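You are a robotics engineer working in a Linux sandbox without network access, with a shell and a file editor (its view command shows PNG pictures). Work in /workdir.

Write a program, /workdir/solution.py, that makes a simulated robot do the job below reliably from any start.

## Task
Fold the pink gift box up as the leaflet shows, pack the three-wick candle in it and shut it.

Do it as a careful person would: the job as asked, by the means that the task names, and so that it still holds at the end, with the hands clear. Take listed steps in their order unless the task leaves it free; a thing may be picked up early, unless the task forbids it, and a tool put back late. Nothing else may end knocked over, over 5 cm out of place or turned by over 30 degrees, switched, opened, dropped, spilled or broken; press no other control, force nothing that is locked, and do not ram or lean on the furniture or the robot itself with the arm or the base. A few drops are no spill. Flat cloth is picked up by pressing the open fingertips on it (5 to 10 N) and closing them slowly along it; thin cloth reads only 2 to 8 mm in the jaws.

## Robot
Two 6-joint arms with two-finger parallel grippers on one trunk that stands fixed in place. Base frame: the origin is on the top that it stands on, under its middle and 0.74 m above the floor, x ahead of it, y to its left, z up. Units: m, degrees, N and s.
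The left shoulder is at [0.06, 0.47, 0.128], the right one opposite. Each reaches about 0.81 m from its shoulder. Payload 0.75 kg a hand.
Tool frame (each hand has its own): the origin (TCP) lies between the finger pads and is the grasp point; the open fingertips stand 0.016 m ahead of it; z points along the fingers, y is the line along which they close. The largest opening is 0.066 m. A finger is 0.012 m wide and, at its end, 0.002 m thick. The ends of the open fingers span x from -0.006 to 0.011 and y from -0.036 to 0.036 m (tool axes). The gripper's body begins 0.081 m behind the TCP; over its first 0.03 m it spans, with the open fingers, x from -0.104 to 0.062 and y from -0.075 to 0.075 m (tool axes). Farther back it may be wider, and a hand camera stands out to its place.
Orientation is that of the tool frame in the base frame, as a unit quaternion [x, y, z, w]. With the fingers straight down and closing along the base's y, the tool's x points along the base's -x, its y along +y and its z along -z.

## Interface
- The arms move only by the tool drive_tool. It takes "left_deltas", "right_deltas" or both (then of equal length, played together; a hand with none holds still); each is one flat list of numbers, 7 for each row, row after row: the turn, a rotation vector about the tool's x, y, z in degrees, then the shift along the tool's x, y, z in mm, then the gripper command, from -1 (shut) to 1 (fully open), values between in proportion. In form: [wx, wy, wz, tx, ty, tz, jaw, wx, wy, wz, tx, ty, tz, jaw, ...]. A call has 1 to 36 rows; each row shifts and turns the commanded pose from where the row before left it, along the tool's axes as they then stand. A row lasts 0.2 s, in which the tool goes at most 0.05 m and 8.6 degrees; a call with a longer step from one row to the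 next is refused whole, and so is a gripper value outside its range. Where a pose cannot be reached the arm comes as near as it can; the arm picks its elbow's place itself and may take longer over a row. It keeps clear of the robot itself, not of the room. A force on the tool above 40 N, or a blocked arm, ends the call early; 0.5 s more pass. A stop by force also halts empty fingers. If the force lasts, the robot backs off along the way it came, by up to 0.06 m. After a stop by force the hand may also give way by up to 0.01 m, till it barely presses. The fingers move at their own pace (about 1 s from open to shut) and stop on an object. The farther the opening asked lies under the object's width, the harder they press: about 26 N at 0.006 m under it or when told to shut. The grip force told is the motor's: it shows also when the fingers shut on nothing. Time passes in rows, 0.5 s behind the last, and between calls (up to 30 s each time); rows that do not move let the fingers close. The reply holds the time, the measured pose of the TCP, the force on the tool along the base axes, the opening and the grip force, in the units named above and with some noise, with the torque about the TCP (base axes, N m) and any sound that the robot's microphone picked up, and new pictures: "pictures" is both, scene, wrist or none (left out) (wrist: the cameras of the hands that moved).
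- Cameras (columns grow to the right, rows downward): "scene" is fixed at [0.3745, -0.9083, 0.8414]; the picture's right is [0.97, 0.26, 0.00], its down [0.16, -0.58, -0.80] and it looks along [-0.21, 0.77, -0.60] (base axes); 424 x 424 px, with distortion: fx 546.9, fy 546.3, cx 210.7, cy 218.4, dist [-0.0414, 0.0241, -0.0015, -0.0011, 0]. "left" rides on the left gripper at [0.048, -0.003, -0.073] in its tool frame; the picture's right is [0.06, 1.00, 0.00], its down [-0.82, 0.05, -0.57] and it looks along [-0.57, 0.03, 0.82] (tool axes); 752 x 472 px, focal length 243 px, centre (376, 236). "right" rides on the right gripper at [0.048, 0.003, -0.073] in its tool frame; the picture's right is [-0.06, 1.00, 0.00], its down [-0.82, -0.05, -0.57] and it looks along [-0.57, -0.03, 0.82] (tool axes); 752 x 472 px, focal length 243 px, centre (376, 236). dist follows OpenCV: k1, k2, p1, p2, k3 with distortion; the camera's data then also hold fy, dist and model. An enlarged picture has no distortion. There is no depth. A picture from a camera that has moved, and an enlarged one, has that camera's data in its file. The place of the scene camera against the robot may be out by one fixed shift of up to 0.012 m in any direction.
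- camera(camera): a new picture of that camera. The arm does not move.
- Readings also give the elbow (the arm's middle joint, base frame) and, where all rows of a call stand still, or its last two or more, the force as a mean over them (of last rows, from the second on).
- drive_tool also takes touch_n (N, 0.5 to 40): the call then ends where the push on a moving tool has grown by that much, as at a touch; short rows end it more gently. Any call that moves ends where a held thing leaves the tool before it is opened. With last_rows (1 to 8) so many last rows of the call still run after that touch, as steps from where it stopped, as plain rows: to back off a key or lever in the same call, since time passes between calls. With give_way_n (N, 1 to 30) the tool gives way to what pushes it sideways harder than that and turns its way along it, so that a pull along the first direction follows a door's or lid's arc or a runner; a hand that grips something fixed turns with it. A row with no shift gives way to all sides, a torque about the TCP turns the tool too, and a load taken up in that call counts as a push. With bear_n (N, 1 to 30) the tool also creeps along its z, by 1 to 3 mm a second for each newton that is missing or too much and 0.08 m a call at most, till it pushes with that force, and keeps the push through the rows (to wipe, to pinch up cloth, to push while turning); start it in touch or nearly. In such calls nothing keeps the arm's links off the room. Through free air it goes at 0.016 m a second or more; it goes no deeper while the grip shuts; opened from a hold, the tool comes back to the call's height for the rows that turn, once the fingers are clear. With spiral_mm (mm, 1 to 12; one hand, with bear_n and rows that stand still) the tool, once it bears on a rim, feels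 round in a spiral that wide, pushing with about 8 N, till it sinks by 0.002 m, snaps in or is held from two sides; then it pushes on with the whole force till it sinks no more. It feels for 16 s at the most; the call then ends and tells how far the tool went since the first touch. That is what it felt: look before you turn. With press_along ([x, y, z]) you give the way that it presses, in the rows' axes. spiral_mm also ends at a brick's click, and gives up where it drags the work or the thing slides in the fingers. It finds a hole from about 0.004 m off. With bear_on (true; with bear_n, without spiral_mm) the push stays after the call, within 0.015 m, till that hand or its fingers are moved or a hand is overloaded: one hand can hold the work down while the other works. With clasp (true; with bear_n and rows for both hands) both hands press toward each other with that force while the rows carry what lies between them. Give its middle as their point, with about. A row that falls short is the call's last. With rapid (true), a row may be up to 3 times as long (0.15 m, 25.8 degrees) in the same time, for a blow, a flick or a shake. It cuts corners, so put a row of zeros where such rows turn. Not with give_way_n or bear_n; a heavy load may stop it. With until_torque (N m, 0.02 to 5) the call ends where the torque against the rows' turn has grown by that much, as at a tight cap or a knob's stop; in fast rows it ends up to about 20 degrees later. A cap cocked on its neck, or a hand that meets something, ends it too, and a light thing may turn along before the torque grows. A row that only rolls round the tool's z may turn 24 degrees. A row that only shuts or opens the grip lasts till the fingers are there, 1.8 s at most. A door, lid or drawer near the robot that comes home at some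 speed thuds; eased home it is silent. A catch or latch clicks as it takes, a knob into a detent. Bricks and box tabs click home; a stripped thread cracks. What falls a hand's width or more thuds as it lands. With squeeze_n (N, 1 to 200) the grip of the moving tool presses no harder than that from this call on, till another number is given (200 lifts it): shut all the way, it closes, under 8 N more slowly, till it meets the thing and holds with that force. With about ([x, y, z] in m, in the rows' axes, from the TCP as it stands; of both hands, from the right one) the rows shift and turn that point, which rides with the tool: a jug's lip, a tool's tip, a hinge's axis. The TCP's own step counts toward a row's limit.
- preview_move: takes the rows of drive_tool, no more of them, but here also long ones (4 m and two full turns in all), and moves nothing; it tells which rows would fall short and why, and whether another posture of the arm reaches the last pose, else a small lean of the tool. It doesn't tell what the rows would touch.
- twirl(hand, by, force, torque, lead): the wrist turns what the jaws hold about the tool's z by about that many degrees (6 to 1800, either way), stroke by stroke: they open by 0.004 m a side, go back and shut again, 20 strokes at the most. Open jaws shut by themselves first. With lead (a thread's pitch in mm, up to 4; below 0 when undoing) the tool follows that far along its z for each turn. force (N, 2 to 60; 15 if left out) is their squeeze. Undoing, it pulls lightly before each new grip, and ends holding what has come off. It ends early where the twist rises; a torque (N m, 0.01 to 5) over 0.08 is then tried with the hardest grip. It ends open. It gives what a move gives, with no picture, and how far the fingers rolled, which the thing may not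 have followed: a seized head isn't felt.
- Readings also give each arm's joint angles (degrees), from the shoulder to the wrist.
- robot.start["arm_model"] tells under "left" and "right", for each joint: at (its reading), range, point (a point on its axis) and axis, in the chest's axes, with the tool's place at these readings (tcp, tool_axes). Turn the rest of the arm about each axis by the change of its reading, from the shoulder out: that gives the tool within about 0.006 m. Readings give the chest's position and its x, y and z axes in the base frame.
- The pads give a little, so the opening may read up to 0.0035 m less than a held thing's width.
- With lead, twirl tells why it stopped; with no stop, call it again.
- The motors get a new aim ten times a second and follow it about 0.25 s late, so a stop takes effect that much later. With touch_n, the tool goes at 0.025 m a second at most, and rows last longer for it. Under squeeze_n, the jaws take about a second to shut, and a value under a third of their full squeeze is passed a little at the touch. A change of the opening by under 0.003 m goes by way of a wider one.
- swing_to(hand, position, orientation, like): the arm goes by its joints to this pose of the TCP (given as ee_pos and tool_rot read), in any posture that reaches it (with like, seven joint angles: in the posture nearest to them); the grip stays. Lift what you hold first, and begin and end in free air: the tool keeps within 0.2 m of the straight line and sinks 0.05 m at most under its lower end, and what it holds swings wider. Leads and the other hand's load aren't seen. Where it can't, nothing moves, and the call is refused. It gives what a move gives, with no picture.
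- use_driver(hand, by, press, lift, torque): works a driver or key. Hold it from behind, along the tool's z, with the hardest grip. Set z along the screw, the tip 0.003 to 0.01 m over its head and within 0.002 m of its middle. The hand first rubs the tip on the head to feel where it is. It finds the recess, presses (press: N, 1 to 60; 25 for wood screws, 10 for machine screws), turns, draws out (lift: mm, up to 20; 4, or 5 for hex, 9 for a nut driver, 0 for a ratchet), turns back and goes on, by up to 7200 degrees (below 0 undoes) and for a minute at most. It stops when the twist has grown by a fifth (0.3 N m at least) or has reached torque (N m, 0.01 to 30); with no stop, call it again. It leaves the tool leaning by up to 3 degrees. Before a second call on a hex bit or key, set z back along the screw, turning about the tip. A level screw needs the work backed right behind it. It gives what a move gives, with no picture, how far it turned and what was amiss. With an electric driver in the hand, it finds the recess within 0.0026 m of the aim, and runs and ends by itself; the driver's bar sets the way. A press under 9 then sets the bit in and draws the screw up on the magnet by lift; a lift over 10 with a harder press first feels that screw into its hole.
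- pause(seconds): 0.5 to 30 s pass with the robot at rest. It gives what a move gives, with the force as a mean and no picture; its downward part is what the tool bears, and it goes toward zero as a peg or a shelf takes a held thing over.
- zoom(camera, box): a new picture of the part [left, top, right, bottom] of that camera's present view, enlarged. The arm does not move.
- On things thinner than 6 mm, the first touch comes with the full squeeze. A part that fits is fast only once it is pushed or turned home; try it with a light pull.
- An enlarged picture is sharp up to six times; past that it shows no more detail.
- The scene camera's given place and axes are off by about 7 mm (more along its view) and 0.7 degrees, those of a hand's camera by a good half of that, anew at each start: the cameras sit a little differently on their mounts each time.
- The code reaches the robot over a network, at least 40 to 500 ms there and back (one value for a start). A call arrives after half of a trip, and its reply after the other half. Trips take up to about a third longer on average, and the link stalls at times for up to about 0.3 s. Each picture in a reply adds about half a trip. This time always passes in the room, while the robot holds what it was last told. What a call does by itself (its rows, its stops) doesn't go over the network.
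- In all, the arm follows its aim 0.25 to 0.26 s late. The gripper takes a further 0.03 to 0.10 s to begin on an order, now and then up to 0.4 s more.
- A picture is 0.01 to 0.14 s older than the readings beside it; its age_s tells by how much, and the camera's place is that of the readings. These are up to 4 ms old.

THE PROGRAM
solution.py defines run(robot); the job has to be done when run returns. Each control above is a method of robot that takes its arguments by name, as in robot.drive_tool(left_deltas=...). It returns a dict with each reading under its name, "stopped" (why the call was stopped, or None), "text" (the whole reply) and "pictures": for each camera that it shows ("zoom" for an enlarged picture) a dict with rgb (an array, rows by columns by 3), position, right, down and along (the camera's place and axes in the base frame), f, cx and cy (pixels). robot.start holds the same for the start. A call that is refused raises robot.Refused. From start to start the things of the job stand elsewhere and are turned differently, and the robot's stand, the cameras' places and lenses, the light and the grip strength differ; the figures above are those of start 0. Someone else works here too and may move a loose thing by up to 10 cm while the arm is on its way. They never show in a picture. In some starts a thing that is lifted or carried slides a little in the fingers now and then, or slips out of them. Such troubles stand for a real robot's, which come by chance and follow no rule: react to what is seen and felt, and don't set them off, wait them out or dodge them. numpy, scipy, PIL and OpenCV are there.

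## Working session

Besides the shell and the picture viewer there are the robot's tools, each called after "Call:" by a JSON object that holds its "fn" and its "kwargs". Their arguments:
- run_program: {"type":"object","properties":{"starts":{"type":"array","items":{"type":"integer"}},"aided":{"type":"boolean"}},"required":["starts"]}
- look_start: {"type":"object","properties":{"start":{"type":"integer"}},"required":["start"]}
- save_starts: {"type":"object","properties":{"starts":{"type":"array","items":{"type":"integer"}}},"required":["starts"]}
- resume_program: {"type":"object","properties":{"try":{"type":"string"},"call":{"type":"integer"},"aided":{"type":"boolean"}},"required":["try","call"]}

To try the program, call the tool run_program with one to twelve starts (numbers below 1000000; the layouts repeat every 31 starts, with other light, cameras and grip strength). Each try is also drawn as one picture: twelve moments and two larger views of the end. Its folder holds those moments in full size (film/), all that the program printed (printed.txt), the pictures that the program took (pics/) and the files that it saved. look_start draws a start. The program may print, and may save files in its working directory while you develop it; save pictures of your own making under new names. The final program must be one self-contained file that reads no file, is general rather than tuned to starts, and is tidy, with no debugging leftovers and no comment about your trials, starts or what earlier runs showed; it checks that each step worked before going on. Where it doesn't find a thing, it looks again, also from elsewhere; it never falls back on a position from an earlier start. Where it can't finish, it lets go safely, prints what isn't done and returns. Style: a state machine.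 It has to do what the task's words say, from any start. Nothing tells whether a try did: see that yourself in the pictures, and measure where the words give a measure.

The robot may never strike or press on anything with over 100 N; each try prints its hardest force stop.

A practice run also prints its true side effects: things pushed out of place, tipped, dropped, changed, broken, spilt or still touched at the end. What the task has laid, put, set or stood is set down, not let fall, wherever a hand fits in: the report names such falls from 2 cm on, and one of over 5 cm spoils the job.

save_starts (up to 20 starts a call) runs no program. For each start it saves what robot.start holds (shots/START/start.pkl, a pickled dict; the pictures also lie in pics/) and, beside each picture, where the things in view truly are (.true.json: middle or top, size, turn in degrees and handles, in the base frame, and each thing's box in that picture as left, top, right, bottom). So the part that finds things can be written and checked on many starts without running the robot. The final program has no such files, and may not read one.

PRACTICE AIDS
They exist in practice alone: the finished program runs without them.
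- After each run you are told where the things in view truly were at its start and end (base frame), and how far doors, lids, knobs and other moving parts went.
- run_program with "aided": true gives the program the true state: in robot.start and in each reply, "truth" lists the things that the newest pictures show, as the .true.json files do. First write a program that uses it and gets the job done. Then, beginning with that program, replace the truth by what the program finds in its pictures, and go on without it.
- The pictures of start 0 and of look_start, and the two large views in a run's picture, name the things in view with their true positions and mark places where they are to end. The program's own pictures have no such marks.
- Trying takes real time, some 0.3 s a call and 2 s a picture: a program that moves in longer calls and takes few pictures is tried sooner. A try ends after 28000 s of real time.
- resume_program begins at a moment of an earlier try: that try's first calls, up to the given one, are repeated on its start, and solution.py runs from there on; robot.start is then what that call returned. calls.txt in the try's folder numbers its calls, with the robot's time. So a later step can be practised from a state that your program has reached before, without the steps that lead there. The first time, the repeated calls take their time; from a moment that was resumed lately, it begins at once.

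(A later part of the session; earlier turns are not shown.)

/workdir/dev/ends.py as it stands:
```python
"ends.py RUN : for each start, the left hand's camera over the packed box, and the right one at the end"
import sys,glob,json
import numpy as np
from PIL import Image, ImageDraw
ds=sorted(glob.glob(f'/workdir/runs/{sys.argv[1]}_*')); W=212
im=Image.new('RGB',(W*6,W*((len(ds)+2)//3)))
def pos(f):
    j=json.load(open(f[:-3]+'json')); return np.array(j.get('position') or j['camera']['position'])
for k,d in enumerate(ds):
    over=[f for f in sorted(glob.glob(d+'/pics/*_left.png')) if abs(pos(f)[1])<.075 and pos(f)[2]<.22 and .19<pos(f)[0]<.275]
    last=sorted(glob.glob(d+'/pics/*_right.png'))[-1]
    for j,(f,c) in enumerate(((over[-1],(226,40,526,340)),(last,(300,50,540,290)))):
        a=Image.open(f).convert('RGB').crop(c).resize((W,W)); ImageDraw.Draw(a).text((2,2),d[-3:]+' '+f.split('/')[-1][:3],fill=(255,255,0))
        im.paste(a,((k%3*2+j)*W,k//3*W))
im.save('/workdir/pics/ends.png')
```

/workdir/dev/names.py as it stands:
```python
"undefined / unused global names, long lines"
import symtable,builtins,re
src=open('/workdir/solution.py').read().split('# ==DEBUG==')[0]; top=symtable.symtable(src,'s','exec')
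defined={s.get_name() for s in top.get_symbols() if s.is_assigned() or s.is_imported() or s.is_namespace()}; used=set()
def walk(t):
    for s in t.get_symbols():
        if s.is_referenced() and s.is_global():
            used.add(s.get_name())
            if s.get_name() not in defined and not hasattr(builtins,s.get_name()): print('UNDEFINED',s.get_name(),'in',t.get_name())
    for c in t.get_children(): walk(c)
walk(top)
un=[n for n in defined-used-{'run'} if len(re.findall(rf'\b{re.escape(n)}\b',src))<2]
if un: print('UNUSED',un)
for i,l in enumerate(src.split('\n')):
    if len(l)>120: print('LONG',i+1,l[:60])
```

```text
truly, parts that move: pink gift box right front ear turns from 90 (shut) to 0 (open) degrees: -0 at the start, -2.2 to 167.8 on the way, 89.5 at the end; pink gift box front wall turns from 90 (shut) to 0 (open) degrees: 0 at the start, 0 to 138 on the way, 89 at the end; pink gift box right wall top turns from 90 (shut) to 0 (open) degrees: -0 at the start, -0 to 98.4 on the way, 91 at the end; pink gift box right inner wall turns from 90 (shut) to 0 (open) degrees: -0 at the start, -0 to 109.3 on the way, 88.2 at the end; pink gift box right outer wall turns from 90 (shut) to 0 (open) degrees: 0 at the start, -0.7 to 90.5 on the way, 89.5 at the end; pink gift box left inner wall turns from 90 (shut) to 0 (open) degrees: -0 at the start, -0 to 108.7 on the way, 89.5 at the end; pink gift box left front ear turns from 90 (shut) to 0 (open) degrees: 0 at the start, -25.9 to 169.6 on the way, 89.5 at the end; pink gift box right back ear turns from 90 (shut) to 0 (open) degrees: -0 at the start, -45.9 to 150.8 on the way, 89.5 at the end
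The candle is packed and the box is shut.

start 267: the program ran to its end; ended at 885 s after 430 calls; force stops 0; side effects: none; picture: runs/112_start267/film.png
truly, at the start (base frame, m): pink gift box middle [0.162, -0.087, 0.002], turned 67.0 degrees; pink gift box inside top [0.159, -0.086, 0.003], turned 67.0 degrees; pink gift box right inner wall middle [0.229, 0.073, 0.002], turned to 0.0 degrees (shut 90.0, open 0.0); pink gift box front wall middle [0.236, -0.118, 0.002], turned to 0.0 degrees (shut 90.0, open 0.0); pink gift box right wall top middle [0.218, 0.046, 0.002], turned to 0.0 degrees (shut 90.0, open 0.0); pink gift box right front ear middle [0.277, -0.018, 0.002], turned to -0.0 degrees (shut 90.0, open 0.0); pink gift box left front ear middle [0.194, -0.218, 0.002], turned to -0.0 degrees (shut 90.0, open 0.0); pink gift box right outer wall middle [0.207, 0.019, 0.002], turned to -0.0 degrees (shut 90.0, open 0.0); pink gift box left outer wall middle [0.118, -0.194, 0.002], turned to -0.0 degrees (shut 90.0, open 0.0); pink gift box right back ear middle [0.131, 0.043, 0.002], turned to 0.0 degrees (shut 90.0, open 0.0); pink gift box left wall top middle [0.107, -0.221, 0.002], turned to 0.0 degrees (shut 90.0, open 0.0); pink gift box left inner wall middle [0.095, -0.248, 0.002], turned to 0.0 degrees (shut 90.0, open 0.0); pink gift box back wall middle [0.088, -0.056, 0.002], turned to -0.0 degrees (shut 90.0, open 0.0); pink gift box left back ear middle [0.048, -0.157, 0.002], turned to 0.0 degrees (shut 90.0, open 0.0); pink gift box right lid wing middle [0.051, 0.063, 0.002], turned to 0.0 degrees (shut 90.0, open 0.0); pink gift box lid middle [0.015, -0.026, 0.002], turned to -0.0 degrees (shut 90.0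, open 0.0)
truly, at the end (base frame, m): pink gift box middle [0.216, -0.004, 0.001], turned 90.0 degrees; pink gift box left wall top middle [0.216, -0.09, 0.055], turned to 88.3 degrees (shut 90.0, open 0.0); pink gift box right wall top middle [0.216, 0.081, 0.055], turned to 88.7 degrees (shut 90.0, open 0.0); pink gift box left outer wall middle [0.216, -0.093, 0.028], turned to 89.5 degrees (shut 90.0, open 0.0); pink gift box left lid wing middle [0.216, -0.082, 0.033], turned to 88.8 degrees (shut 90.0, open 0.0); pink gift box left inner wall middle [0.216, -0.086, 0.029], turned to 90.9 degrees (shut 90.0, open 0.0); pink gift box right outer wall middle [0.216, 0.084, 0.028], turned to 89.5 degrees (shut 90.0, open 0.0); pink gift box right lid wing middle [0.216, 0.073, 0.033], turned to 88.8 degrees (shut 90.0, open 0.0); pink gift box right inner wall middle [0.216, 0.077, 0.029], turned to 90.6 degrees (shut 90.0, open 0.0); pink gift box lid middle [0.216, -0.004, 0.052], turned to 91.1 degrees (shut 90.0, open 0.0); pink gift box front wall middle [0.271, -0.004, 0.028], turned to 89.0 degrees (shut 90.0, open 0.0); pink gift box tuck flap middle [0.268, -0.004, 0.027], turned to 88.4 degrees (shut 90.0, open 0.0); pink gift box back wall middle [0.163, -0.004, 0.028], turned to 91.4 degrees (shut 90.0, open 0.0)
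truly, parts that move: pink gift box right inner wall turns from 90 (shut) to 0 (open) degrees: 0 at the start, 0 to 108.8 on the way, 90.6 at the end; pink gift box front wall turns from 90 (shut) to 0 (open) degrees: 0 at the start, 0 to 137.2 on the way, 89 at the end; pink gift box right wall top turns from 90 (shut) to 0 (open) degrees: 0 at the start, 0 to 98.2 on the way, 88.7 at the end; pink gift box right front ear turns from 90 (shut) to 0 (open) degrees: -0 at the start, -1.6 to 162.5 on the way, 89.5 at the end; pink gift box left front ear turns from 90 (shut) to 0 (open) degrees: -0 at the start, -26.2 to 165.3 on the way, 89.5 at the end; pink gift box right outer wall turns from 90 (shut) to 0 (open) degrees: -0 at the start, -0.1 to 90.5 on the way, 89.5 at the end; pink gift box left outer wall turns from 90 (shut) to 0 (open) degrees: -0 at the start, -0.1 to 90.5 on the way, 89.5 at the end; pink gift box right back ear turns from 90 (shut) to 0 (open) degrees: 0 at the start, -42.4 to 151.2 on the way, 89.5 at the end
The candle is packed and the box is shut.

start 268: the program ran to its end; ended at 818 s after 411 calls; force stops 0; side effects: none; picture: runs/112_start268/film.png
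truly, at the start (base frame, m): pink gift box middle [0.222, -0.019, 0.002], turned 93.0 degrees; three-wick candle middle [0.216, 0.333, 0.017], turned 2.0 degrees; pink gift box inside top [0.218, -0.019, 0.003], turned 93.0 degrees; pink gift box front wall middle [0.303, -0.015, 0.002], turned to 0.0 degrees (shut 90.0, open 0.0); pink gift box left front ear middle [0.307, -0.123, 0.002], turned to -0.0 degrees (shut 90.0, open 0.0); pink gift box left outer wall middle [0.228, -0.134, 0.002], turned to -0.0 degrees (shut 90.0, open 0.0); pink gift box left wall top middle [0.229, -0.164, 0.002], turned to 0.0 degrees (shut 90.0, open 0.0); pink gift box right front ear middle [0.296, 0.093, 0.002], turned to -0.0 degrees (shut 90.0, open 0.0); pink gift box back wall middle [0.142, -0.023, 0.002], turned to -0.0 degrees (shut 90.0, open 0.0); pink gift box left inner wall middle [0.231, -0.193, 0.002], turned to 0.0 degrees (shut 90.0, open 0.0); pink gift box right outer wall middle [0.217, 0.096, 0.002], turned to -0.0 degrees (shut 90.0, open 0.0); pink gift box left back ear middle [0.149, -0.131, 0.002], turned to 0.0 degrees (shut 90.0, open 0.0); pink gift box right wall top middle [0.215, 0.126, 0.002], turned to 0.0 degrees (shut 90.0, open 0.0); pink gift box right back ear middle [0.138, 0.086, 0.002], turned to 0.0 degrees (shut 90.0, open 0.0); pink gift box right inner wall middle [0.214, 0.155, 0.002], turned to 0.0 degrees (shut 90.0, open 0.0); pink gift box lid middle [0.063, -0.027, 0.002], turned to -0.0 degrees (shut 90.0, open 0.0)
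truly, at the end (base frame, m): pink gift box middle [0.215, -0.004, 0.001], turned 90.0 degrees; pink gift box left wall top middle [0.215, -0.089, 0.055], turned to 89.1 degrees (shut 90.0, open 0.0); pink gift box right wall top middle [0.215, 0.081, 0.054], turned to 90.5 degrees (shut 90.0, open 0.0); pink gift box left front ear middle [0.246, -0.089, 0.027], turned to 89.5 degrees (shut 90.0, open 0.0); pink gift box left outer wall middle [0.215, -0.093, 0.028], turned to 89.5 degrees (shut 90.0, open 0.0); pink gift box right front ear middle [0.245, 0.081, 0.027], turned to 89.5 degrees (shut 90.0, open 0.0); pink gift box right outer wall middle [0.215, 0.084, 0.028], turned to 89.5 degrees (shut 90.0, open 0.0); pink gift box left lid wing middle [0.215, -0.082, 0.033], turned to 88.8 degrees (shut 90.0, open 0.0); pink gift box left inner wall middle [0.215, -0.086, 0.029], turned to 90.1 degrees (shut 90.0, open 0.0); pink gift box right lid wing middle [0.214, 0.073, 0.033], turned to 88.8 degrees (shut 90.0, open 0.0); pink gift box right inner wall middle [0.215, 0.077, 0.028], turned to 88.7 degrees (shut 90.0, open 0.0); pink gift box lid middle [0.214, -0.004, 0.052], turned to 91.1 degrees (shut 90.0, open 0.0); pink gift box front wall middle [0.269, -0.004, 0.028], turned to 89.0 degrees (shut 90.0, open 0.0); pink gift box tuck flap middle [0.266, -0.004, 0.027], turned to 88.4 degrees (shut 90.0, open 0.0); pink gift box back wall middle [0.161, -0.004, 0.028], turned to 91.4 degrees (shut 90.0, open 0.0)
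truly, parts that move: pink gift box front wall turns from 90 (shut) to 0 (open) degrees: 0 at the start, 0 to 137.2 on the way, 89 at the end; pink gift box left front ear turns from 90 (shut) to 0 (open) degrees: -0 at the start, -26.5 to 165.7 on the way, 89.5 at the end; pink gift box left outer wall turns from 90 (shut) to 0 (open) degrees: -0 at the start, -0.1 to 90.5 on the way, 89.5 at the end; pink gift box left wall top turns from 90 (shut) to 0 (open) degrees: 0 at the start, 0 to 99.1 on the way, 89.1 at the end; pink gift box right front ear turns from 90 (shut) to 0 (open) degrees: -0 at the start, -1.6 to 164.3 on the way, 89.5 at the end; pink gift box back wall turns from 90 (shut) to 0 (open) degrees: -0 at the start, -0 to 152.2 on the way, 91.4 at the end; pink gift box left inner wall turns from 90 (shut) to 0 (open) degrees: 0 at the start, -0.1 to 108.7 on the way, 90.1 at the end; pink gift box right outer wall turns from 90 (shut) to 0 (open) degrees: -0 at the start, -0.6 to 90.5 on the way, 89.5 at the end
The candle is packed and the box is shut.

start 269: the program ran to its end; ended at 836 s after 414 calls; force stops 0; side effects: none; picture: runs/112_start269/film.png
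truly, at the start (base frame, m): pink gift box middle [0.158, -0.034, 0.002], turned 102.0 degrees; three-wick candle middle [0.103, 0.26, 0.017], turned -44.0 degrees; pink gift box inside top [0.154, -0.035, 0.003], turned 102.0 degrees; pink gift box front wall middle [0.236, -0.017, 0.002], turned to 0.0 degrees (shut 90.0, open 0.0); pink gift box left front ear middle [0.258, -0.124, 0.002], turned to -0.0 degrees (shut 90.0, open 0.0); pink gift box right front ear middle [0.213, 0.088, 0.002], turned to -0.0 degrees (shut 90.0, open 0.0); pink gift box left outer wall middle [0.182, -0.147, 0.002], turned to -0.0 degrees (shut 90.0, open 0.0); pink gift box left wall top middle [0.188, -0.176, 0.002], turned to 0.0 degrees (shut 90.0, open 0.0); pink gift box left inner wall middle [0.195, -0.205, 0.002], turned to 0.0 degrees (shut 90.0, open 0.0); pink gift box back wall middle [0.079, -0.051, 0.002], turned to -0.0 degrees (shut 90.0, open 0.0); pink gift box left back ear middle [0.103, -0.157, 0.002], turned to 0.0 degrees (shut 90.0, open 0.0); pink gift box lid middle [0.002, -0.068, 0.002], turned to -0.0 degrees (shut 90.0, open 0.0); pink gift box left lid wing middle [0.021, -0.162, 0.002], turned to 0.0 degrees (shut 90.0, open 0.0)
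truly, at the end (base frame, m): pink gift box middle [0.218, -0.007, 0.001], turned 91.0 degrees; pink gift box left wall top middle [0.22, -0.092, 0.054], turned to 90.2 degrees (shut 90.0, open 0.0); pink gift box right wall top middle [0.217, 0.079, 0.054], turned to 90.3 degrees (shut 90.0, open 0.0); pink gift box left front ear middle [0.251, -0.091, 0.027], turned to 89.5 degrees (shut 90.0, open 0.0); pink gift box left outer wall middle [0.22, -0.095, 0.028], turned to 89.5 degrees (shut 90.0, open 0.0); pink gift box left lid wing middle [0.22, -0.084, 0.033], turned to 88.8 degrees (shut 90.0, open 0.0); pink gift box left inner wall middle [0.22, -0.088, 0.028], turned to 89.0 degrees (shut 90.0, open 0.0); pink gift box right front ear middle [0.248, 0.079, 0.027], turned to 89.5 degrees (shut 90.0, open 0.0); pink gift box right outer wall middle [0.217, 0.082, 0.028], turned to 89.5 degrees (shut 90.0, open 0.0); pink gift box right lid wing middle [0.217, 0.071, 0.033], turned to 88.8 degrees (shut 90.0, open 0.0); pink gift box right inner wall middle [0.217, 0.075, 0.028], turned to 88.9 degrees (shut 90.0, open 0.0); pink gift box lid middle [0.218, -0.007, 0.052], turned to 91.1 degrees (shut 90.0, open 0.0); pink gift box front wall middle [0.273, -0.006, 0.028], turned to 89.0 degrees (shut 90.0, open 0.0); pink gift box tuck flap middle [0.27, -0.006, 0.027], turned to 88.4 degrees (shut 90.0, open 0.0); pink gift box back wall middle [0.165, -0.008, 0.028], turned to 91.4 degrees (shut 90.0, open 0.0)
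truly, parts that move: pink gift box front wall turns from 90 (shut) to 0 (open) degrees: 0 at the start, 0 to 137.8 on the way, 89 at the end; pink gift box left front ear turns from 90 (shut) to 0 (open) degrees: -0 at the start, -26.1 to 165.8 on the way, 89.5 at the end; pink gift box right front ear turns from 90 (shut) to 0 (open) degrees: -0 at the start, -2.1 to 164.4 on the way, 89.5 at the end; pink gift box left outer wall turns from 90 (shut) to 0 (open) degrees: -0 at the start, -0.1 to 90.5 on the way, 89.5 at the end; pink gift box left wall top turns from 90 (shut) to 0 (open) degrees: 0 at the start, 0 to 98.8 on the way, 90.2 at the end; pink gift box left inner wall turns from 90 (shut) to 0 (open) degrees: 0 at the start, 0 to 109.2 on the way, 89 at the end; pink gift box back wall turns from 90 (shut) to 0 (open) degrees: -0 at the start, -0 to 152.8 on the way, 91.4 at the end; pink gift box left back ear turns from 90 (shut) to 0 (open) degrees: 0 at the start, -37.4 to 156.7 on the way, 89.5 at the end
The candle is packed and the box is shut.

start 270: the program ran to its end; ended at 804 s after 395 calls; force stops 0; side effects: none; picture: runs/112_start270/film.png
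truly, at the start (base frame, m): pink gift box middle [0.162, -0.007, 0.002], turned 92.0 degrees; pink gift box inside top [0.158, -0.007, 0.003], turned 92.0 degrees; pink gift box front wall middle [0.242, -0.005, 0.002], turned to 0.0 degrees (shut 90.0, open 0.0); pink gift box left front ear middle [0.245, -0.113, 0.002], turned to -0.0 degrees (shut 90.0, open 0.0); pink gift box right front ear middle [0.238, 0.104, 0.002], turned to -0.0 degrees (shut 90.0, open 0.0); pink gift box left outer wall middle [0.166, -0.122, 0.002], turned to -0.0 degrees (shut 90.0, open 0.0); pink gift box right outer wall middle [0.159, 0.108, 0.002], turned to 0.0 degrees (shut 90.0, open 0.0); pink gift box left wall top middle [0.167, -0.152, 0.002], turned to 0.0 degrees (shut 90.0, open 0.0); pink gift box right wall top middle [0.158, 0.137, 0.002], turned to -0.0 degrees (shut 90.0, open 0.0); pink gift box back wall middle [0.082, -0.01, 0.002], turned to -0.0 degrees (shut 90.0, open 0.0); pink gift box left inner wall middle [0.168, -0.181, 0.002], turned to 0.0 degrees (shut 90.0, open 0.0); pink gift box right inner wall middle [0.157, 0.167, 0.002], turned to -0.0 degrees (shut 90.0, open 0.0); pink gift box left back ear middle [0.086, -0.118, 0.002], turned to 0.0 degrees (shut 90.0, open 0.0); pink gift box right back ear middle [0.08, 0.099, 0.002], turned to -0.0 degrees (shut 90.0, open 0.0); pink gift box lid middle [0.003, -0.012, 0.002], turned to -0.0 degrees (shut 90.0, open 0.0); pink gift box left lid wing middle [0.005, -0.109, 0.002], turned to 0.0 degrees (shut 90.0, open 0.0)
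truly, at the end (base frame, m): pink gift box middle [0.212, -0.007, 0.001], turned 90.0 degrees; pink gift box left wall top middle [0.213, -0.092, 0.054], turned to 89.7 degrees (shut 90.0, open 0.0); pink gift box right wall top middle [0.212, 0.079, 0.055], turned to 89.2 degrees (shut 90.0, open 0.0); pink gift box left front ear middle [0.244, -0.092, 0.027], turned to 89.5 degrees (shut 90.0, open 0.0); pink gift box left outer wall middle [0.213, -0.095, 0.028], turned to 89.5 degrees (shut 90.0, open 0.0); pink gift box left lid wing middle [0.213, -0.084, 0.033], turned to 88.8 degrees (shut 90.0, open 0.0); pink gift box left inner wall middle [0.213, -0.088, 0.028], turned to 89.5 degrees (shut 90.0, open 0.0); pink gift box right outer wall middle [0.212, 0.082, 0.028], turned to 89.5 degrees (shut 90.0, open 0.0); pink gift box right front ear middle [0.243, 0.079, 0.027], turned to 89.5 degrees (shut 90.0, open 0.0); pink gift box right lid wing middle [0.212, 0.071, 0.033], turned to 88.8 degrees (shut 90.0, open 0.0); pink gift box right inner wall middle [0.212, 0.075, 0.029], turned to 90.0 degrees (shut 90.0, open 0.0); pink gift box lid middle [0.212, -0.007, 0.052], turned to 91.1 degrees (shut 90.0, open 0.0); pink gift box front wall middle [0.267, -0.006, 0.028], turned to 89.0 degrees (shut 90.0, open 0.0); pink gift box tuck flap middle [0.264, -0.006, 0.027], turned to 88.4 degrees (shut 90.0, open 0.0); pink gift box back wall middle [0.159, -0.007, 0.028], turned to 91.4 degrees (shut 90.0, open 0.0)
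truly, parts that move: pink gift box front wall turns from 90 (shut) to 0 (open) degrees: 0 at the start, 0 to 136.8 on the way, 89 at the end; pink gift box left front ear turns from 90 (shut) to 0 (open) degrees: -0 at the start, -25.9 to 165.1 on the way, 89.5 at the end; pink gift box right front ear turns from 90 (shut) to 0 (open) degrees: -0 at the start, -1.7 to 166.6 on the way, 89.5 at the end; pink gift box left outer wall turns from 90 (shut) to 0 (open) degrees: -0 at the start, -0 to 90.5 on the way, 89.5 at the end; pink gift box right outer wall turns from 90 (shut) to 0 (open) degrees: 0 at the start, -0.2 to 90.5 on the way, 89.5 at the end; pink gift box left wall top turns from 90 (shut) to 0 (open) degrees: 0 at the start, 0 to 98.9 on the way, 89.7 at the end; pink gift box right wall top turns from 90 (shut) to 0 (open) degrees: -0 at the start, -0 to 98.9 on the way, 89.2 at the end; pink gift box back wall turns from 90 (shut) to 0 (open) degrees: -0 at the start, -0 to 152 on the way, 91.4 at the end
The candle is packed and the box is shut.

start 271: the program ran to its end; ended at 859 s after 406 calls; force stops 0; side effects: none; picture: runs/112_start271/film.png
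truly, at the start (base frame, m): pink gift box middle [0.185, 0.036, 0.002], turned 67.0 degrees; three-wick candle middle [0.176, 0.242, 0.019], turned -173.0 degrees; pink gift box inside top [0.181, 0.038, 0.003], turned 67.0 degrees; pink gift box front wall middle [0.258, 0.004, 0.002], turned to -0.0 degrees (shut 90.0, open 0.0); pink gift box right front ear middle [0.3, 0.104, 0.002], turned to -0.0 degrees (shut 90.0, open 0.0); pink gift box left front ear middle [0.215, -0.095, 0.002], turned to -0.0 degrees (shut 90.0, open 0.0); pink gift box right outer wall middle [0.23, 0.142, 0.002], turned to -0.0 degrees (shut 90.0, open 0.0); pink gift box left outer wall middle [0.139, -0.07, 0.002], turned to -0.0 degrees (shut 90.0, open 0.0); pink gift box right wall top middle [0.242, 0.169, 0.002], turned to -0.0 degrees (shut 90.0, open 0.0); pink gift box left wall top middle [0.127, -0.097, 0.002], turned to -0.0 degrees (shut 90.0, open 0.0); pink gift box back wall middle [0.11, 0.068, 0.002], turned to 0.0 degrees (shut 90.0, open 0.0); pink gift box right inner wall middle [0.253, 0.196, 0.002], turned to -0.0 degrees (shut 90.0, open 0.0); pink gift box left inner wall middle [0.116, -0.124, 0.002], turned to -0.0 degrees (shut 90.0, open 0.0); pink gift box right back ear middle [0.155, 0.167, 0.002], turned to 0.0 degrees (shut 90.0, open 0.0); pink gift box left back ear middle [0.069, -0.032, 0.002], turned to 0.0 degrees (shut 90.0, open 0.0); pink gift box lid middle [0.038, 0.099, 0.002], turned to -0.0 degrees (shut 90.0, open 0.0)
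truly, at the end (base frame, m): pink gift box middle [0.219, -0.006, 0.001], turned 89.0 degrees; pink gift box left wall top middle [0.217, -0.091, 0.054], turned to 89.8 degrees (shut 90.0, open 0.0); pink gift box right wall top middle [0.221, 0.079, 0.054], turned to 90.5 degrees (shut 90.0, open 0.0); pink gift box left outer wall middle [0.216, -0.094, 0.028], turned to 89.5 degrees (shut 90.0, open 0.0); pink gift box left lid wing middle [0.217, -0.083, 0.033], turned to 88.8 degrees (shut 90.0, open 0.0); pink gift box left inner wall middle [0.217, -0.087, 0.028], turned to 89.4 degrees (shut 90.0, open 0.0); pink gift box right outer wall middle [0.221, 0.083, 0.028], turned to 89.5 degrees (shut 90.0, open 0.0); pink gift box right front ear middle [0.252, 0.079, 0.027], turned to 89.5 degrees (shut 90.0, open 0.0); pink gift box right lid wing middle [0.22, 0.072, 0.033], turned to 88.8 degrees (shut 90.0, open 0.0); pink gift box right inner wall middle [0.221, 0.076, 0.028], turned to 88.7 degrees (shut 90.0, open 0.0); pink gift box lid middle [0.218, -0.006, 0.052], turned to 91.1 degrees (shut 90.0, open 0.0); pink gift box front wall middle [0.273, -0.007, 0.028], turned to 89.0 degrees (shut 90.0, open 0.0); pink gift box tuck flap middle [0.27, -0.007, 0.027], turned to 88.4 degrees (shut 90.0, open 0.0); pink gift box back wall middle [0.165, -0.004, 0.028], turned to 91.4 degrees (shut 90.0, open 0.0)
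truly, parts that move: pink gift box front wall turns from 90 (shut) to 0 (open) degrees: -0 at the start, -0 to 137.6 on the way, 89 at the end; pink gift box right front ear turns from 90 (shut) to 0 (open) degrees: -0 at the start, -2.1 to 166.7 on the way, 89.5 at the end; pink gift box left front ear turns from 90 (shut) to 0 (open) degrees: -0 at the start, -26 to 172 on the way, 89.5 at the end; pink gift box right outer wall turns from 90 (shut) to 0 (open) degrees: -0 at the start, -0.2 to 90.5 on the way, 89.5 at the end; pink gift box left outer wall turns from 90 (shut) to 0 (open) degrees: -0 at the start, -0.1 to 90.5 on the way, 89.5 at the end; pink gift box right wall top turns from 90 (shut) to 0 (open) degrees: -0 at the start, -0.1 to 99.2 on the way, 90.5 at the end; pink gift box left wall top turns from 90 (shut) to 0 (open) degrees: -0 at the start, -0 to 99.3 on the way, 89.8 at the end; pink gift box back wall turns from 90 (shut) to 0 (open) degrees: 0 at the start, -0.1 to 153.6 on the way, 91.4 at the end
The candle is packed and the box is shut.

start 272: the program ran to its end; ended at 1033 s after 422 calls; force stops 1, the hardest at 40 N; side effects: none; picture: runs/112_start272/film.png
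truly, at the start (base frame, m): pink gift box middle [0.15, 0.039, 0.002], turned 110.0 degrees; three-wick candle middle [0.134, 0.284, 0.019], turned 50.0 degrees; pink gift box inside top [0.146, 0.038, 0.003], turned 110.0 degrees; pink gift box right front ear middle [0.187, 0.168, 0.002], turned to -0.0 degrees (shut 90.0, open 0.0); pink gift box right inner wall middle [0.091, 0.203, 0.002], turned to -0.0 degrees (shut 90.0, open 0.0); pink gift box left inner wall middle [0.209, -0.125, 0.002], turned to -0.0 degrees (shut 90.0, open 0.0); pink gift box right wall top middle [0.101, 0.175, 0.002], turned to -0.0 degrees (shut 90.0, open 0.0)
truly, at the end (base frame, m): pink gift box middle [0.209, 0.0, 0.001], turned 90.0 degrees; pink gift box left wall top middle [0.209, -0.085, 0.055], turned to 86.6 degrees (shut 90.0, open 0.0); pink gift box right wall top middle [0.21, 0.085, 0.055], turned to 89.3 degrees (shut 90.0, open 0.0); pink gift box left front ear middle [0.24, -0.085, 0.027], turned to 89.5 degrees (shut 90.0, open 0.0); pink gift box left outer wall middle [0.209, -0.089, 0.028], turned to 89.5 degrees (shut 90.0, open 0.0); pink gift box right front ear middle [0.241, 0.085, 0.027], turned to 89.5 degrees (shut 90.0, open 0.0); pink gift box right outer wall middle [0.21, 0.088, 0.028], turned to 89.5 degrees (shut 90.0, open 0.0); pink gift box left lid wing middle [0.209, -0.078, 0.033], turned to 88.8 degrees (shut 90.0, open 0.0); pink gift box left inner wall middle [0.209, -0.082, 0.029], turned to 92.6 degrees (shut 90.0, open 0.0); pink gift box right lid wing middle [0.21, 0.077, 0.033], turned to 88.9 degrees (shut 90.0, open 0.0); pink gift box right inner wall middle [0.21, 0.081, 0.029], turned to 90.0 degrees (shut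 90.0, open 0.0); pink gift box lid middle [0.209, 0.0, 0.052], turned to 91.1 degrees (shut 90.0, open 0.0); pink gift box front wall middle [0.264, 0.0, 0.028], turned to 89.0 degrees (shut 90.0, open 0.0); pink gift box tuck flap middle [0.261, 0.0, 0.027], turned to 88.4 degrees (shut 90.0, open 0.0); pink gift box back wall middle [0.156, 0.0, 0.028], turned to 91.4 degrees (shut 90.0, open 0.0)
truly, parts that move: pink gift box right front ear turns from 90 (shut) to 0 (open) degrees: -0 at the start, -1.5 to 164.1 on the way, 89.5 at the end; pink gift box right inner wall turns from 90 (shut) to 0 (open) degrees: -0 at the start, -0 to 102.9 on the way, 90 at the end; pink gift box left inner wall turns from 90 (shut) to 0 (open) degrees: -0 at the start, -7.2 to 107 on the way, 92.6 at the end; pink gift box right wall top turns from 90 (shut) to 0 (open) degrees: -0 at the start, -0 to 93.1 on the way, 89.3 at the end; pink gift box front wall turns from 90 (shut) to 0 (open) degrees: 0 at the start, 0 to 137.2 on the way, 89 at the end; pink gift box right outer wall turns from 90 (shut) to 0 (open) degrees: 0 at the start, -0.8 to 90.5 on the way, 89.5 at the end; pink gift box right back ear turns from 90 (shut) to 0 (open) degrees: -0 at the start, -51.7 to 147.4 on the way, 89.5 at the end; pink gift box left front ear turns from 90 (shut) to 0 (open) degrees: 0 at the start, -26.8 to 166.5 on the way, 89.5 at the end
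The candle is packed and the box is shut.
```

```bash
cd /workdir && cp solution.py sol_112.py && rm -rf src_112 && cp -r src src_112; for i in $(seq 261 272); do echo "== $i: $(cat runs/112_start$i/printed.txt | tr '\n' '|')"; done; python3 dev/ends.py 112; ls runs/112_start272; grep -n -i "stop\|force" runs/112_start272/calls.txt | head
```

```text
== 261: The candle is packed and the box is shut.|
== 262: The candle is packed and the box is shut.|
== 263: The candle is packed and the box is shut.|
== 264: The candle is packed and the box is shut.|
== 265: The candle is packed and the box is shut.|
== 266: The candle is packed and the box is shut.|
== 267: The candle is packed and the box is shut.|
== 268: The candle is packed and the box is shut.|
== 269: The candle is packed and the box is shut.|
== 270: The candle is packed and the box is shut.|
== 271: The candle is packed and the box is shut.|
== 272: The candle is packed and the box is shut.|
calls.txt
film
film.png
pics
printed.txt
solution.py
```

View /workdir/pics/ends.png

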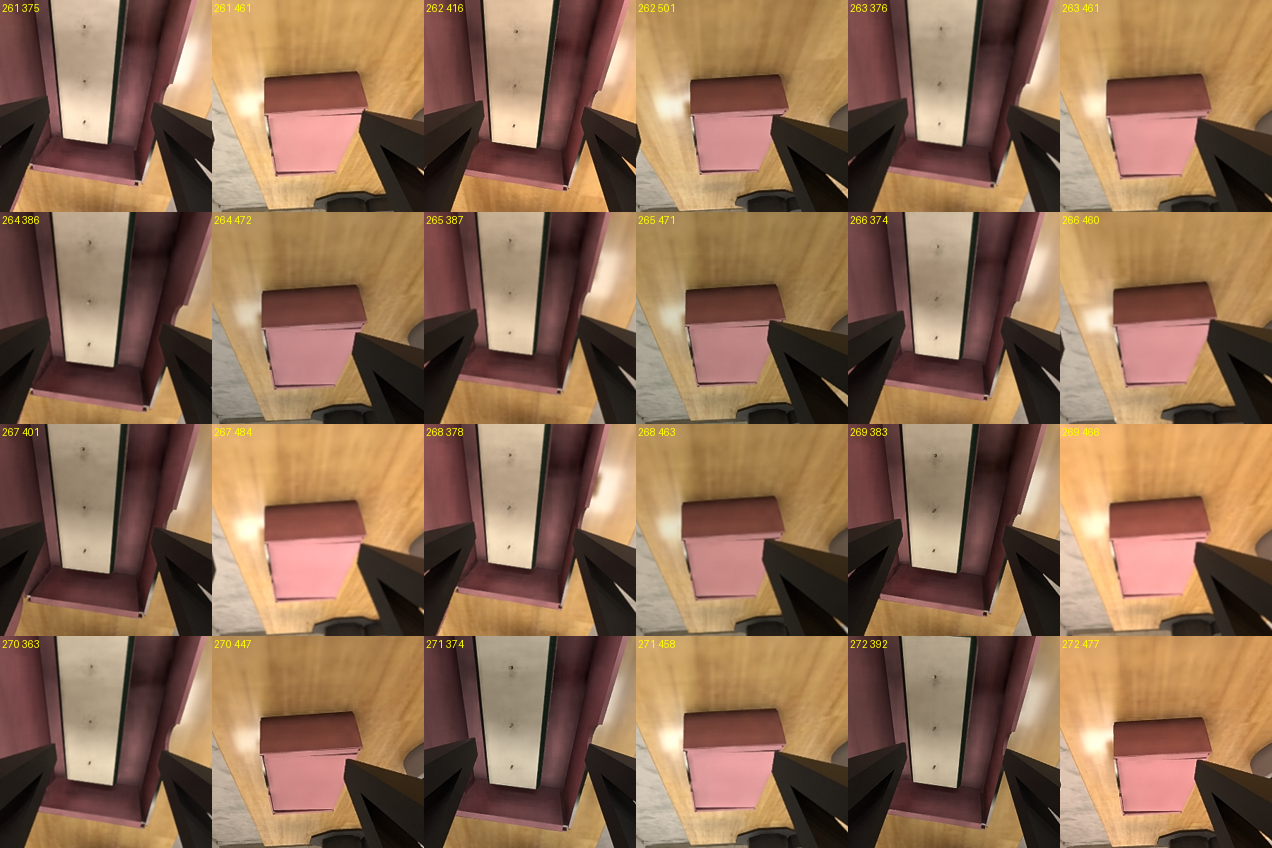

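View /workdir/runs/112_start272/film.png

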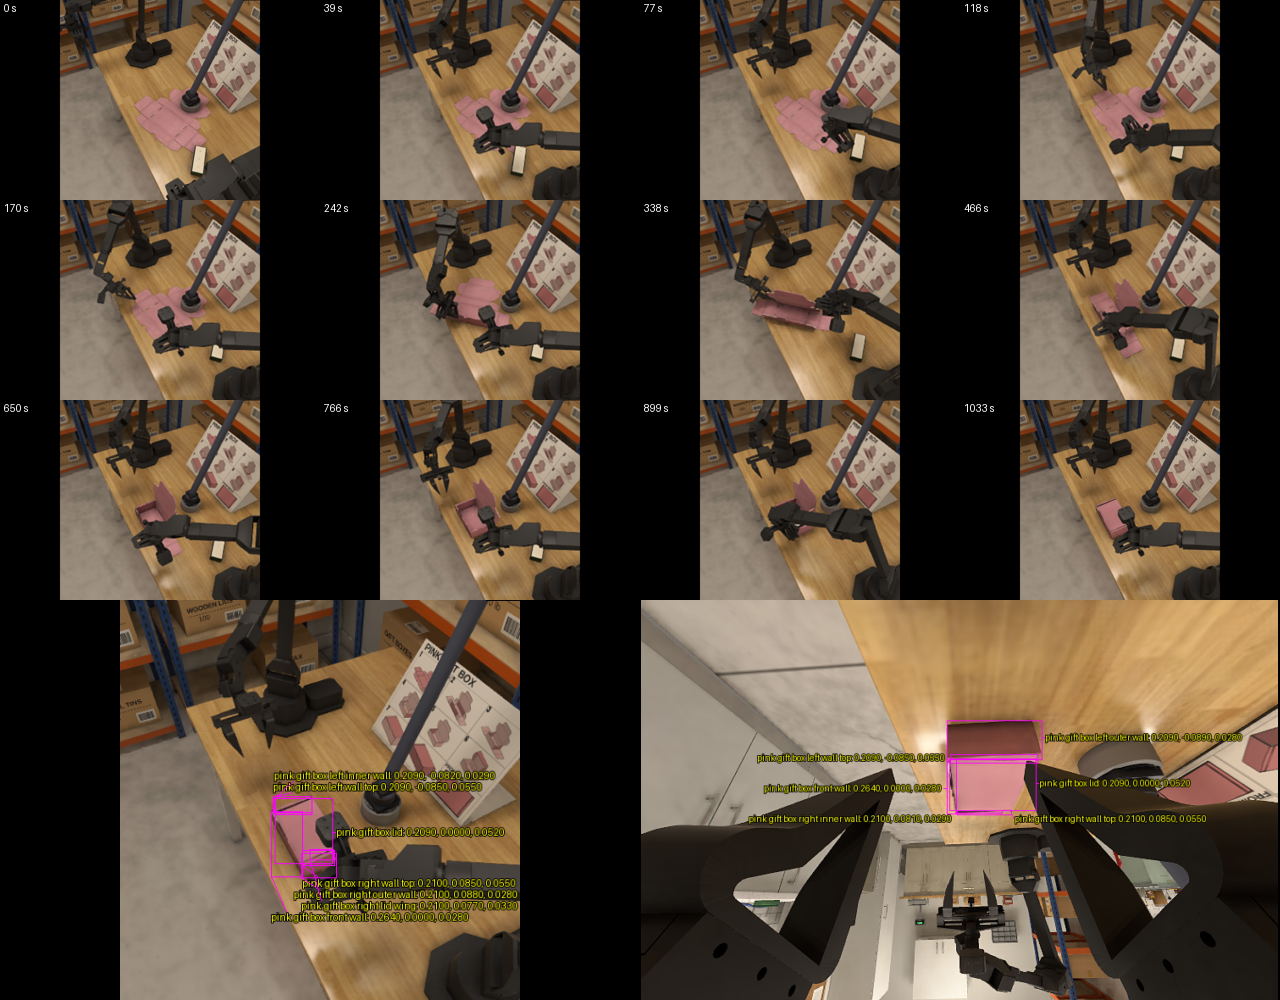

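```bash
cd /workdir && cmp solution.py runs/112_start272/solution.py && echo same; wc -l solution.py; grep -n "^import\|^from" solution.py; grep -n -i "truth\|open(\|pickle\|debug\|\blog(\|imwrite\|\.save\|trial\|earlier run\|TODO\|sleep" solution.py; grep -n "print(" solution.py; python3 dev/names.py; cat src/g_main.py; head -5 runs/112_start272/calls.txt
```

```text
same
2076 solution.py
7:import re
8:from collections import Counter
9:from contextlib import contextmanager
10:from dataclasses import dataclass, replace
11:from itertools import chain
13:import cv2
14:import numpy as np
15:from scipy.optimize import least_squares
16:from scipy.spatial.transform import Rotation
285:        red, green, blue = np.log(self.rgb).transpose(2, 0, 1)
498:    light = np.log(view.rgb.mean(2))
2055:        print(f'back_away: {trouble}')
2057:    print('Not done:', '; '.join(goals[goals.index(STATES[state]):]))
2073:            print(f'{action.__name__}: {trouble}')
2076:    print('The candle is packed and the box is shut.')
# ----------------------------------------------------------------------------------------------- state machine
# Each state has a function that names the step, with its arguments, that the things as last seen still need, or
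# None once the state's goal is met. Every step ends with a look, so a step that has failed is named again.

def back_away(rig):
    """Lets go, and takes both hands up and out to their places of rest."""
    set_candle_down(rig)
    rig.holder, rig.frame = None, np.eye(4)
    for hand in HANDS:
        aim = rig.reached(hand)
        aim = aim.but(gap=min(66, aim.gap + 20))
        if aim.point[2] < 140 or aim.point[1] < 150:
            out = aim.drawn_back(40)
            out = out.but(point=(*out.point[:2], max(out.point[2], 110)))
            rig.go(hand, aim, step=20, squeeze_n=FULL_GRIP)
            rig.go(hand, aim.drawn_back(40), out, out.by(20, max(0, 190 - out.point[1]), 30), step=14)
        rig.rest(hand)


def recover(rig):
    """After trouble: backs away and measures the whole box anew."""
    back_away(rig)
    if rig.blanks:
        rig.frame = rig.box.frame
        rig.look(rig.box.angles)
    rig.upset = False


def with_candle(rig, action):
    """That step, unless the candle must first be brought to where it can be gripped."""
    return action if spare_reach(candle_hand(rig), rig.candle) > 0 else push_candle_out,


def rolled_sides(rig):
    return [side for side in HANDS if rig.box.angles[f'{side} outer'] > 80 and rig.box.angles[f'{side} top'] > 55]


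def finding(rig):
    if not rig.blanks:
        return find_blank,
    if rig.candle is None:
        return find_candle,


def clearing(rig):
    if len(rig.seated) < 2 and candle_in_the_way(rig):
        return with_candle(rig, park_candle)


def raising_walls(rig):
    angles = rig.box.angles
    back_leans = not rig.back_stands and rig.tries[refold_back_wall,] < 2
    if angles['front'] < 50:
        if not at_station(rig, 'front'):
            return drag_blank,
        if len(rig.blanks) < 2:
            return survey_again,
    elif (angles['back'] < 50 or back_leans) and not at_station(rig, 'back'):
        return slide_to_back_station,
    for wall in WALLS:
        if angles[wall] < 50:
            return (raise_wall if angles[f'right {wall} ear'] > 12 else flip_ear), wall
    if back_leans:
        return refold_back_wall,


def folding_ears(rig):
    angles = rig.box.angles
    for side in HANDS:
        for wall, good in (('back', 70), ('front', 80)):
            step = fold_ear, side, wall
            if angles[f'{side} outer'] < 25 and angles[f'{side} {wall} ear'] < (good if rig.tries[step] < 2 else 65):
                return step


def closing_sides(rig):
    angles, rolled = rig.box.angles, rolled_sides(rig)
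    for side in (RIGHT, LEFT):
        if not rolled and angles['back'] < min(84, rig.most_upright - 2):
            return right_back_wall, side
        if side not in rolled:
            return (roll_side if angles[f'{side} outer'] > 25 else raise_side), side
        if side not in rig.seated:
            return (squeeze_side if side in rig.pressed else seat_side), side


def packing(rig):
    if not rig.packed:
        return with_candle(rig, pack_candle)
    if not rig.set_down and rig.tries[reseat_candle,] < 3:
        return reseat_candle,


def folding_flaps(rig):
    angles = rig.box.angles
    if angles['lid'] > 62:
        return None
    if angles['lid'] > 27:
        return open_lid, RIGHT
    for side in HANDS:
        if angles[f'{side} wing'] < 35:
            return bend_flap, side, 'wing'
        if angles[f'{side} wing'] < 78:
            return fold_wing, side
    if angles['tuck'] < 48:
        return bend_flap, RIGHT, 'tuck'


def shutting(rig):
    angles = rig.box.angles
    if angles['lid'] + angles['back'] < (177 if rig.tries[press_lid, RIGHT] else 179):
        return (press_lid if angles['lid'] > 62 else shut_lid), RIGHT


STATES = {finding: 'find the blank and the candle',
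          clearing: 'take the candle out of the way',
          raising_walls: 'raise the front and the back wall',
          folding_ears: 'fold the four ears in',
          closing_sides: 'roll the sides over the ears until their tabs click',
          packing: 'set the candle in the box',
          folding_flaps: 'fold the wings and the tuck flap of the lid',
          shutting: 'shut the lid'}
USUAL_TRIES = 4
MORE_TRIES = {find_candle: 10, push_candle_out: 6, park_candle: 6, pack_candle: 8, drag_blank: 6, flip_ear: 7,
              raise_wall: 6, right_back_wall: 6, raise_side: 6, seat_side: 6, recover: 15}


def transition(rig, state):
    """The next state and its step: the first state whose goal is not met, or none. Trouble is cleared up first."""
    if rig.upset:
        return state, (recover,)
    for state in STATES:
        if step := state(rig):
            return state, step
    return None, None


def give_up(rig, state):
    """Lets go safely, and prints the goals that are not met."""
    rig.stops = 0
    try:
        back_away(rig)
    except Trouble as trouble:
        print(f'back_away: {trouble}')
    goals = list(STATES.values())
    print('Not done:', '; '.join(goals[goals.index(STATES[state]):]))


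def run(robot):
    """Does step after step until all goals are met, or until one step has failed too often."""
    rig = Rig(robot)
    state, step = transition(rig, finding)
    while state:
        action, *arguments = step
        rig.tries[step] += 1
        if rig.tries[step] > MORE_TRIES.get(action, USUAL_TRIES):
            return give_up(rig, state)
        rig.stops = 0
        try:
            action(rig, *arguments)
        except Trouble as trouble:
            print(f'{action.__name__}: {trouble}')
            rig.upset = True
        state, step = transition(rig, state)
    print('The candle is packed and the box is shut.')
1 1.8 s swing_to
2 3.7 s swing_to
3 5.2 s drive_tool
4 6.1 s zoom
5 8.6 s drive_tool
```

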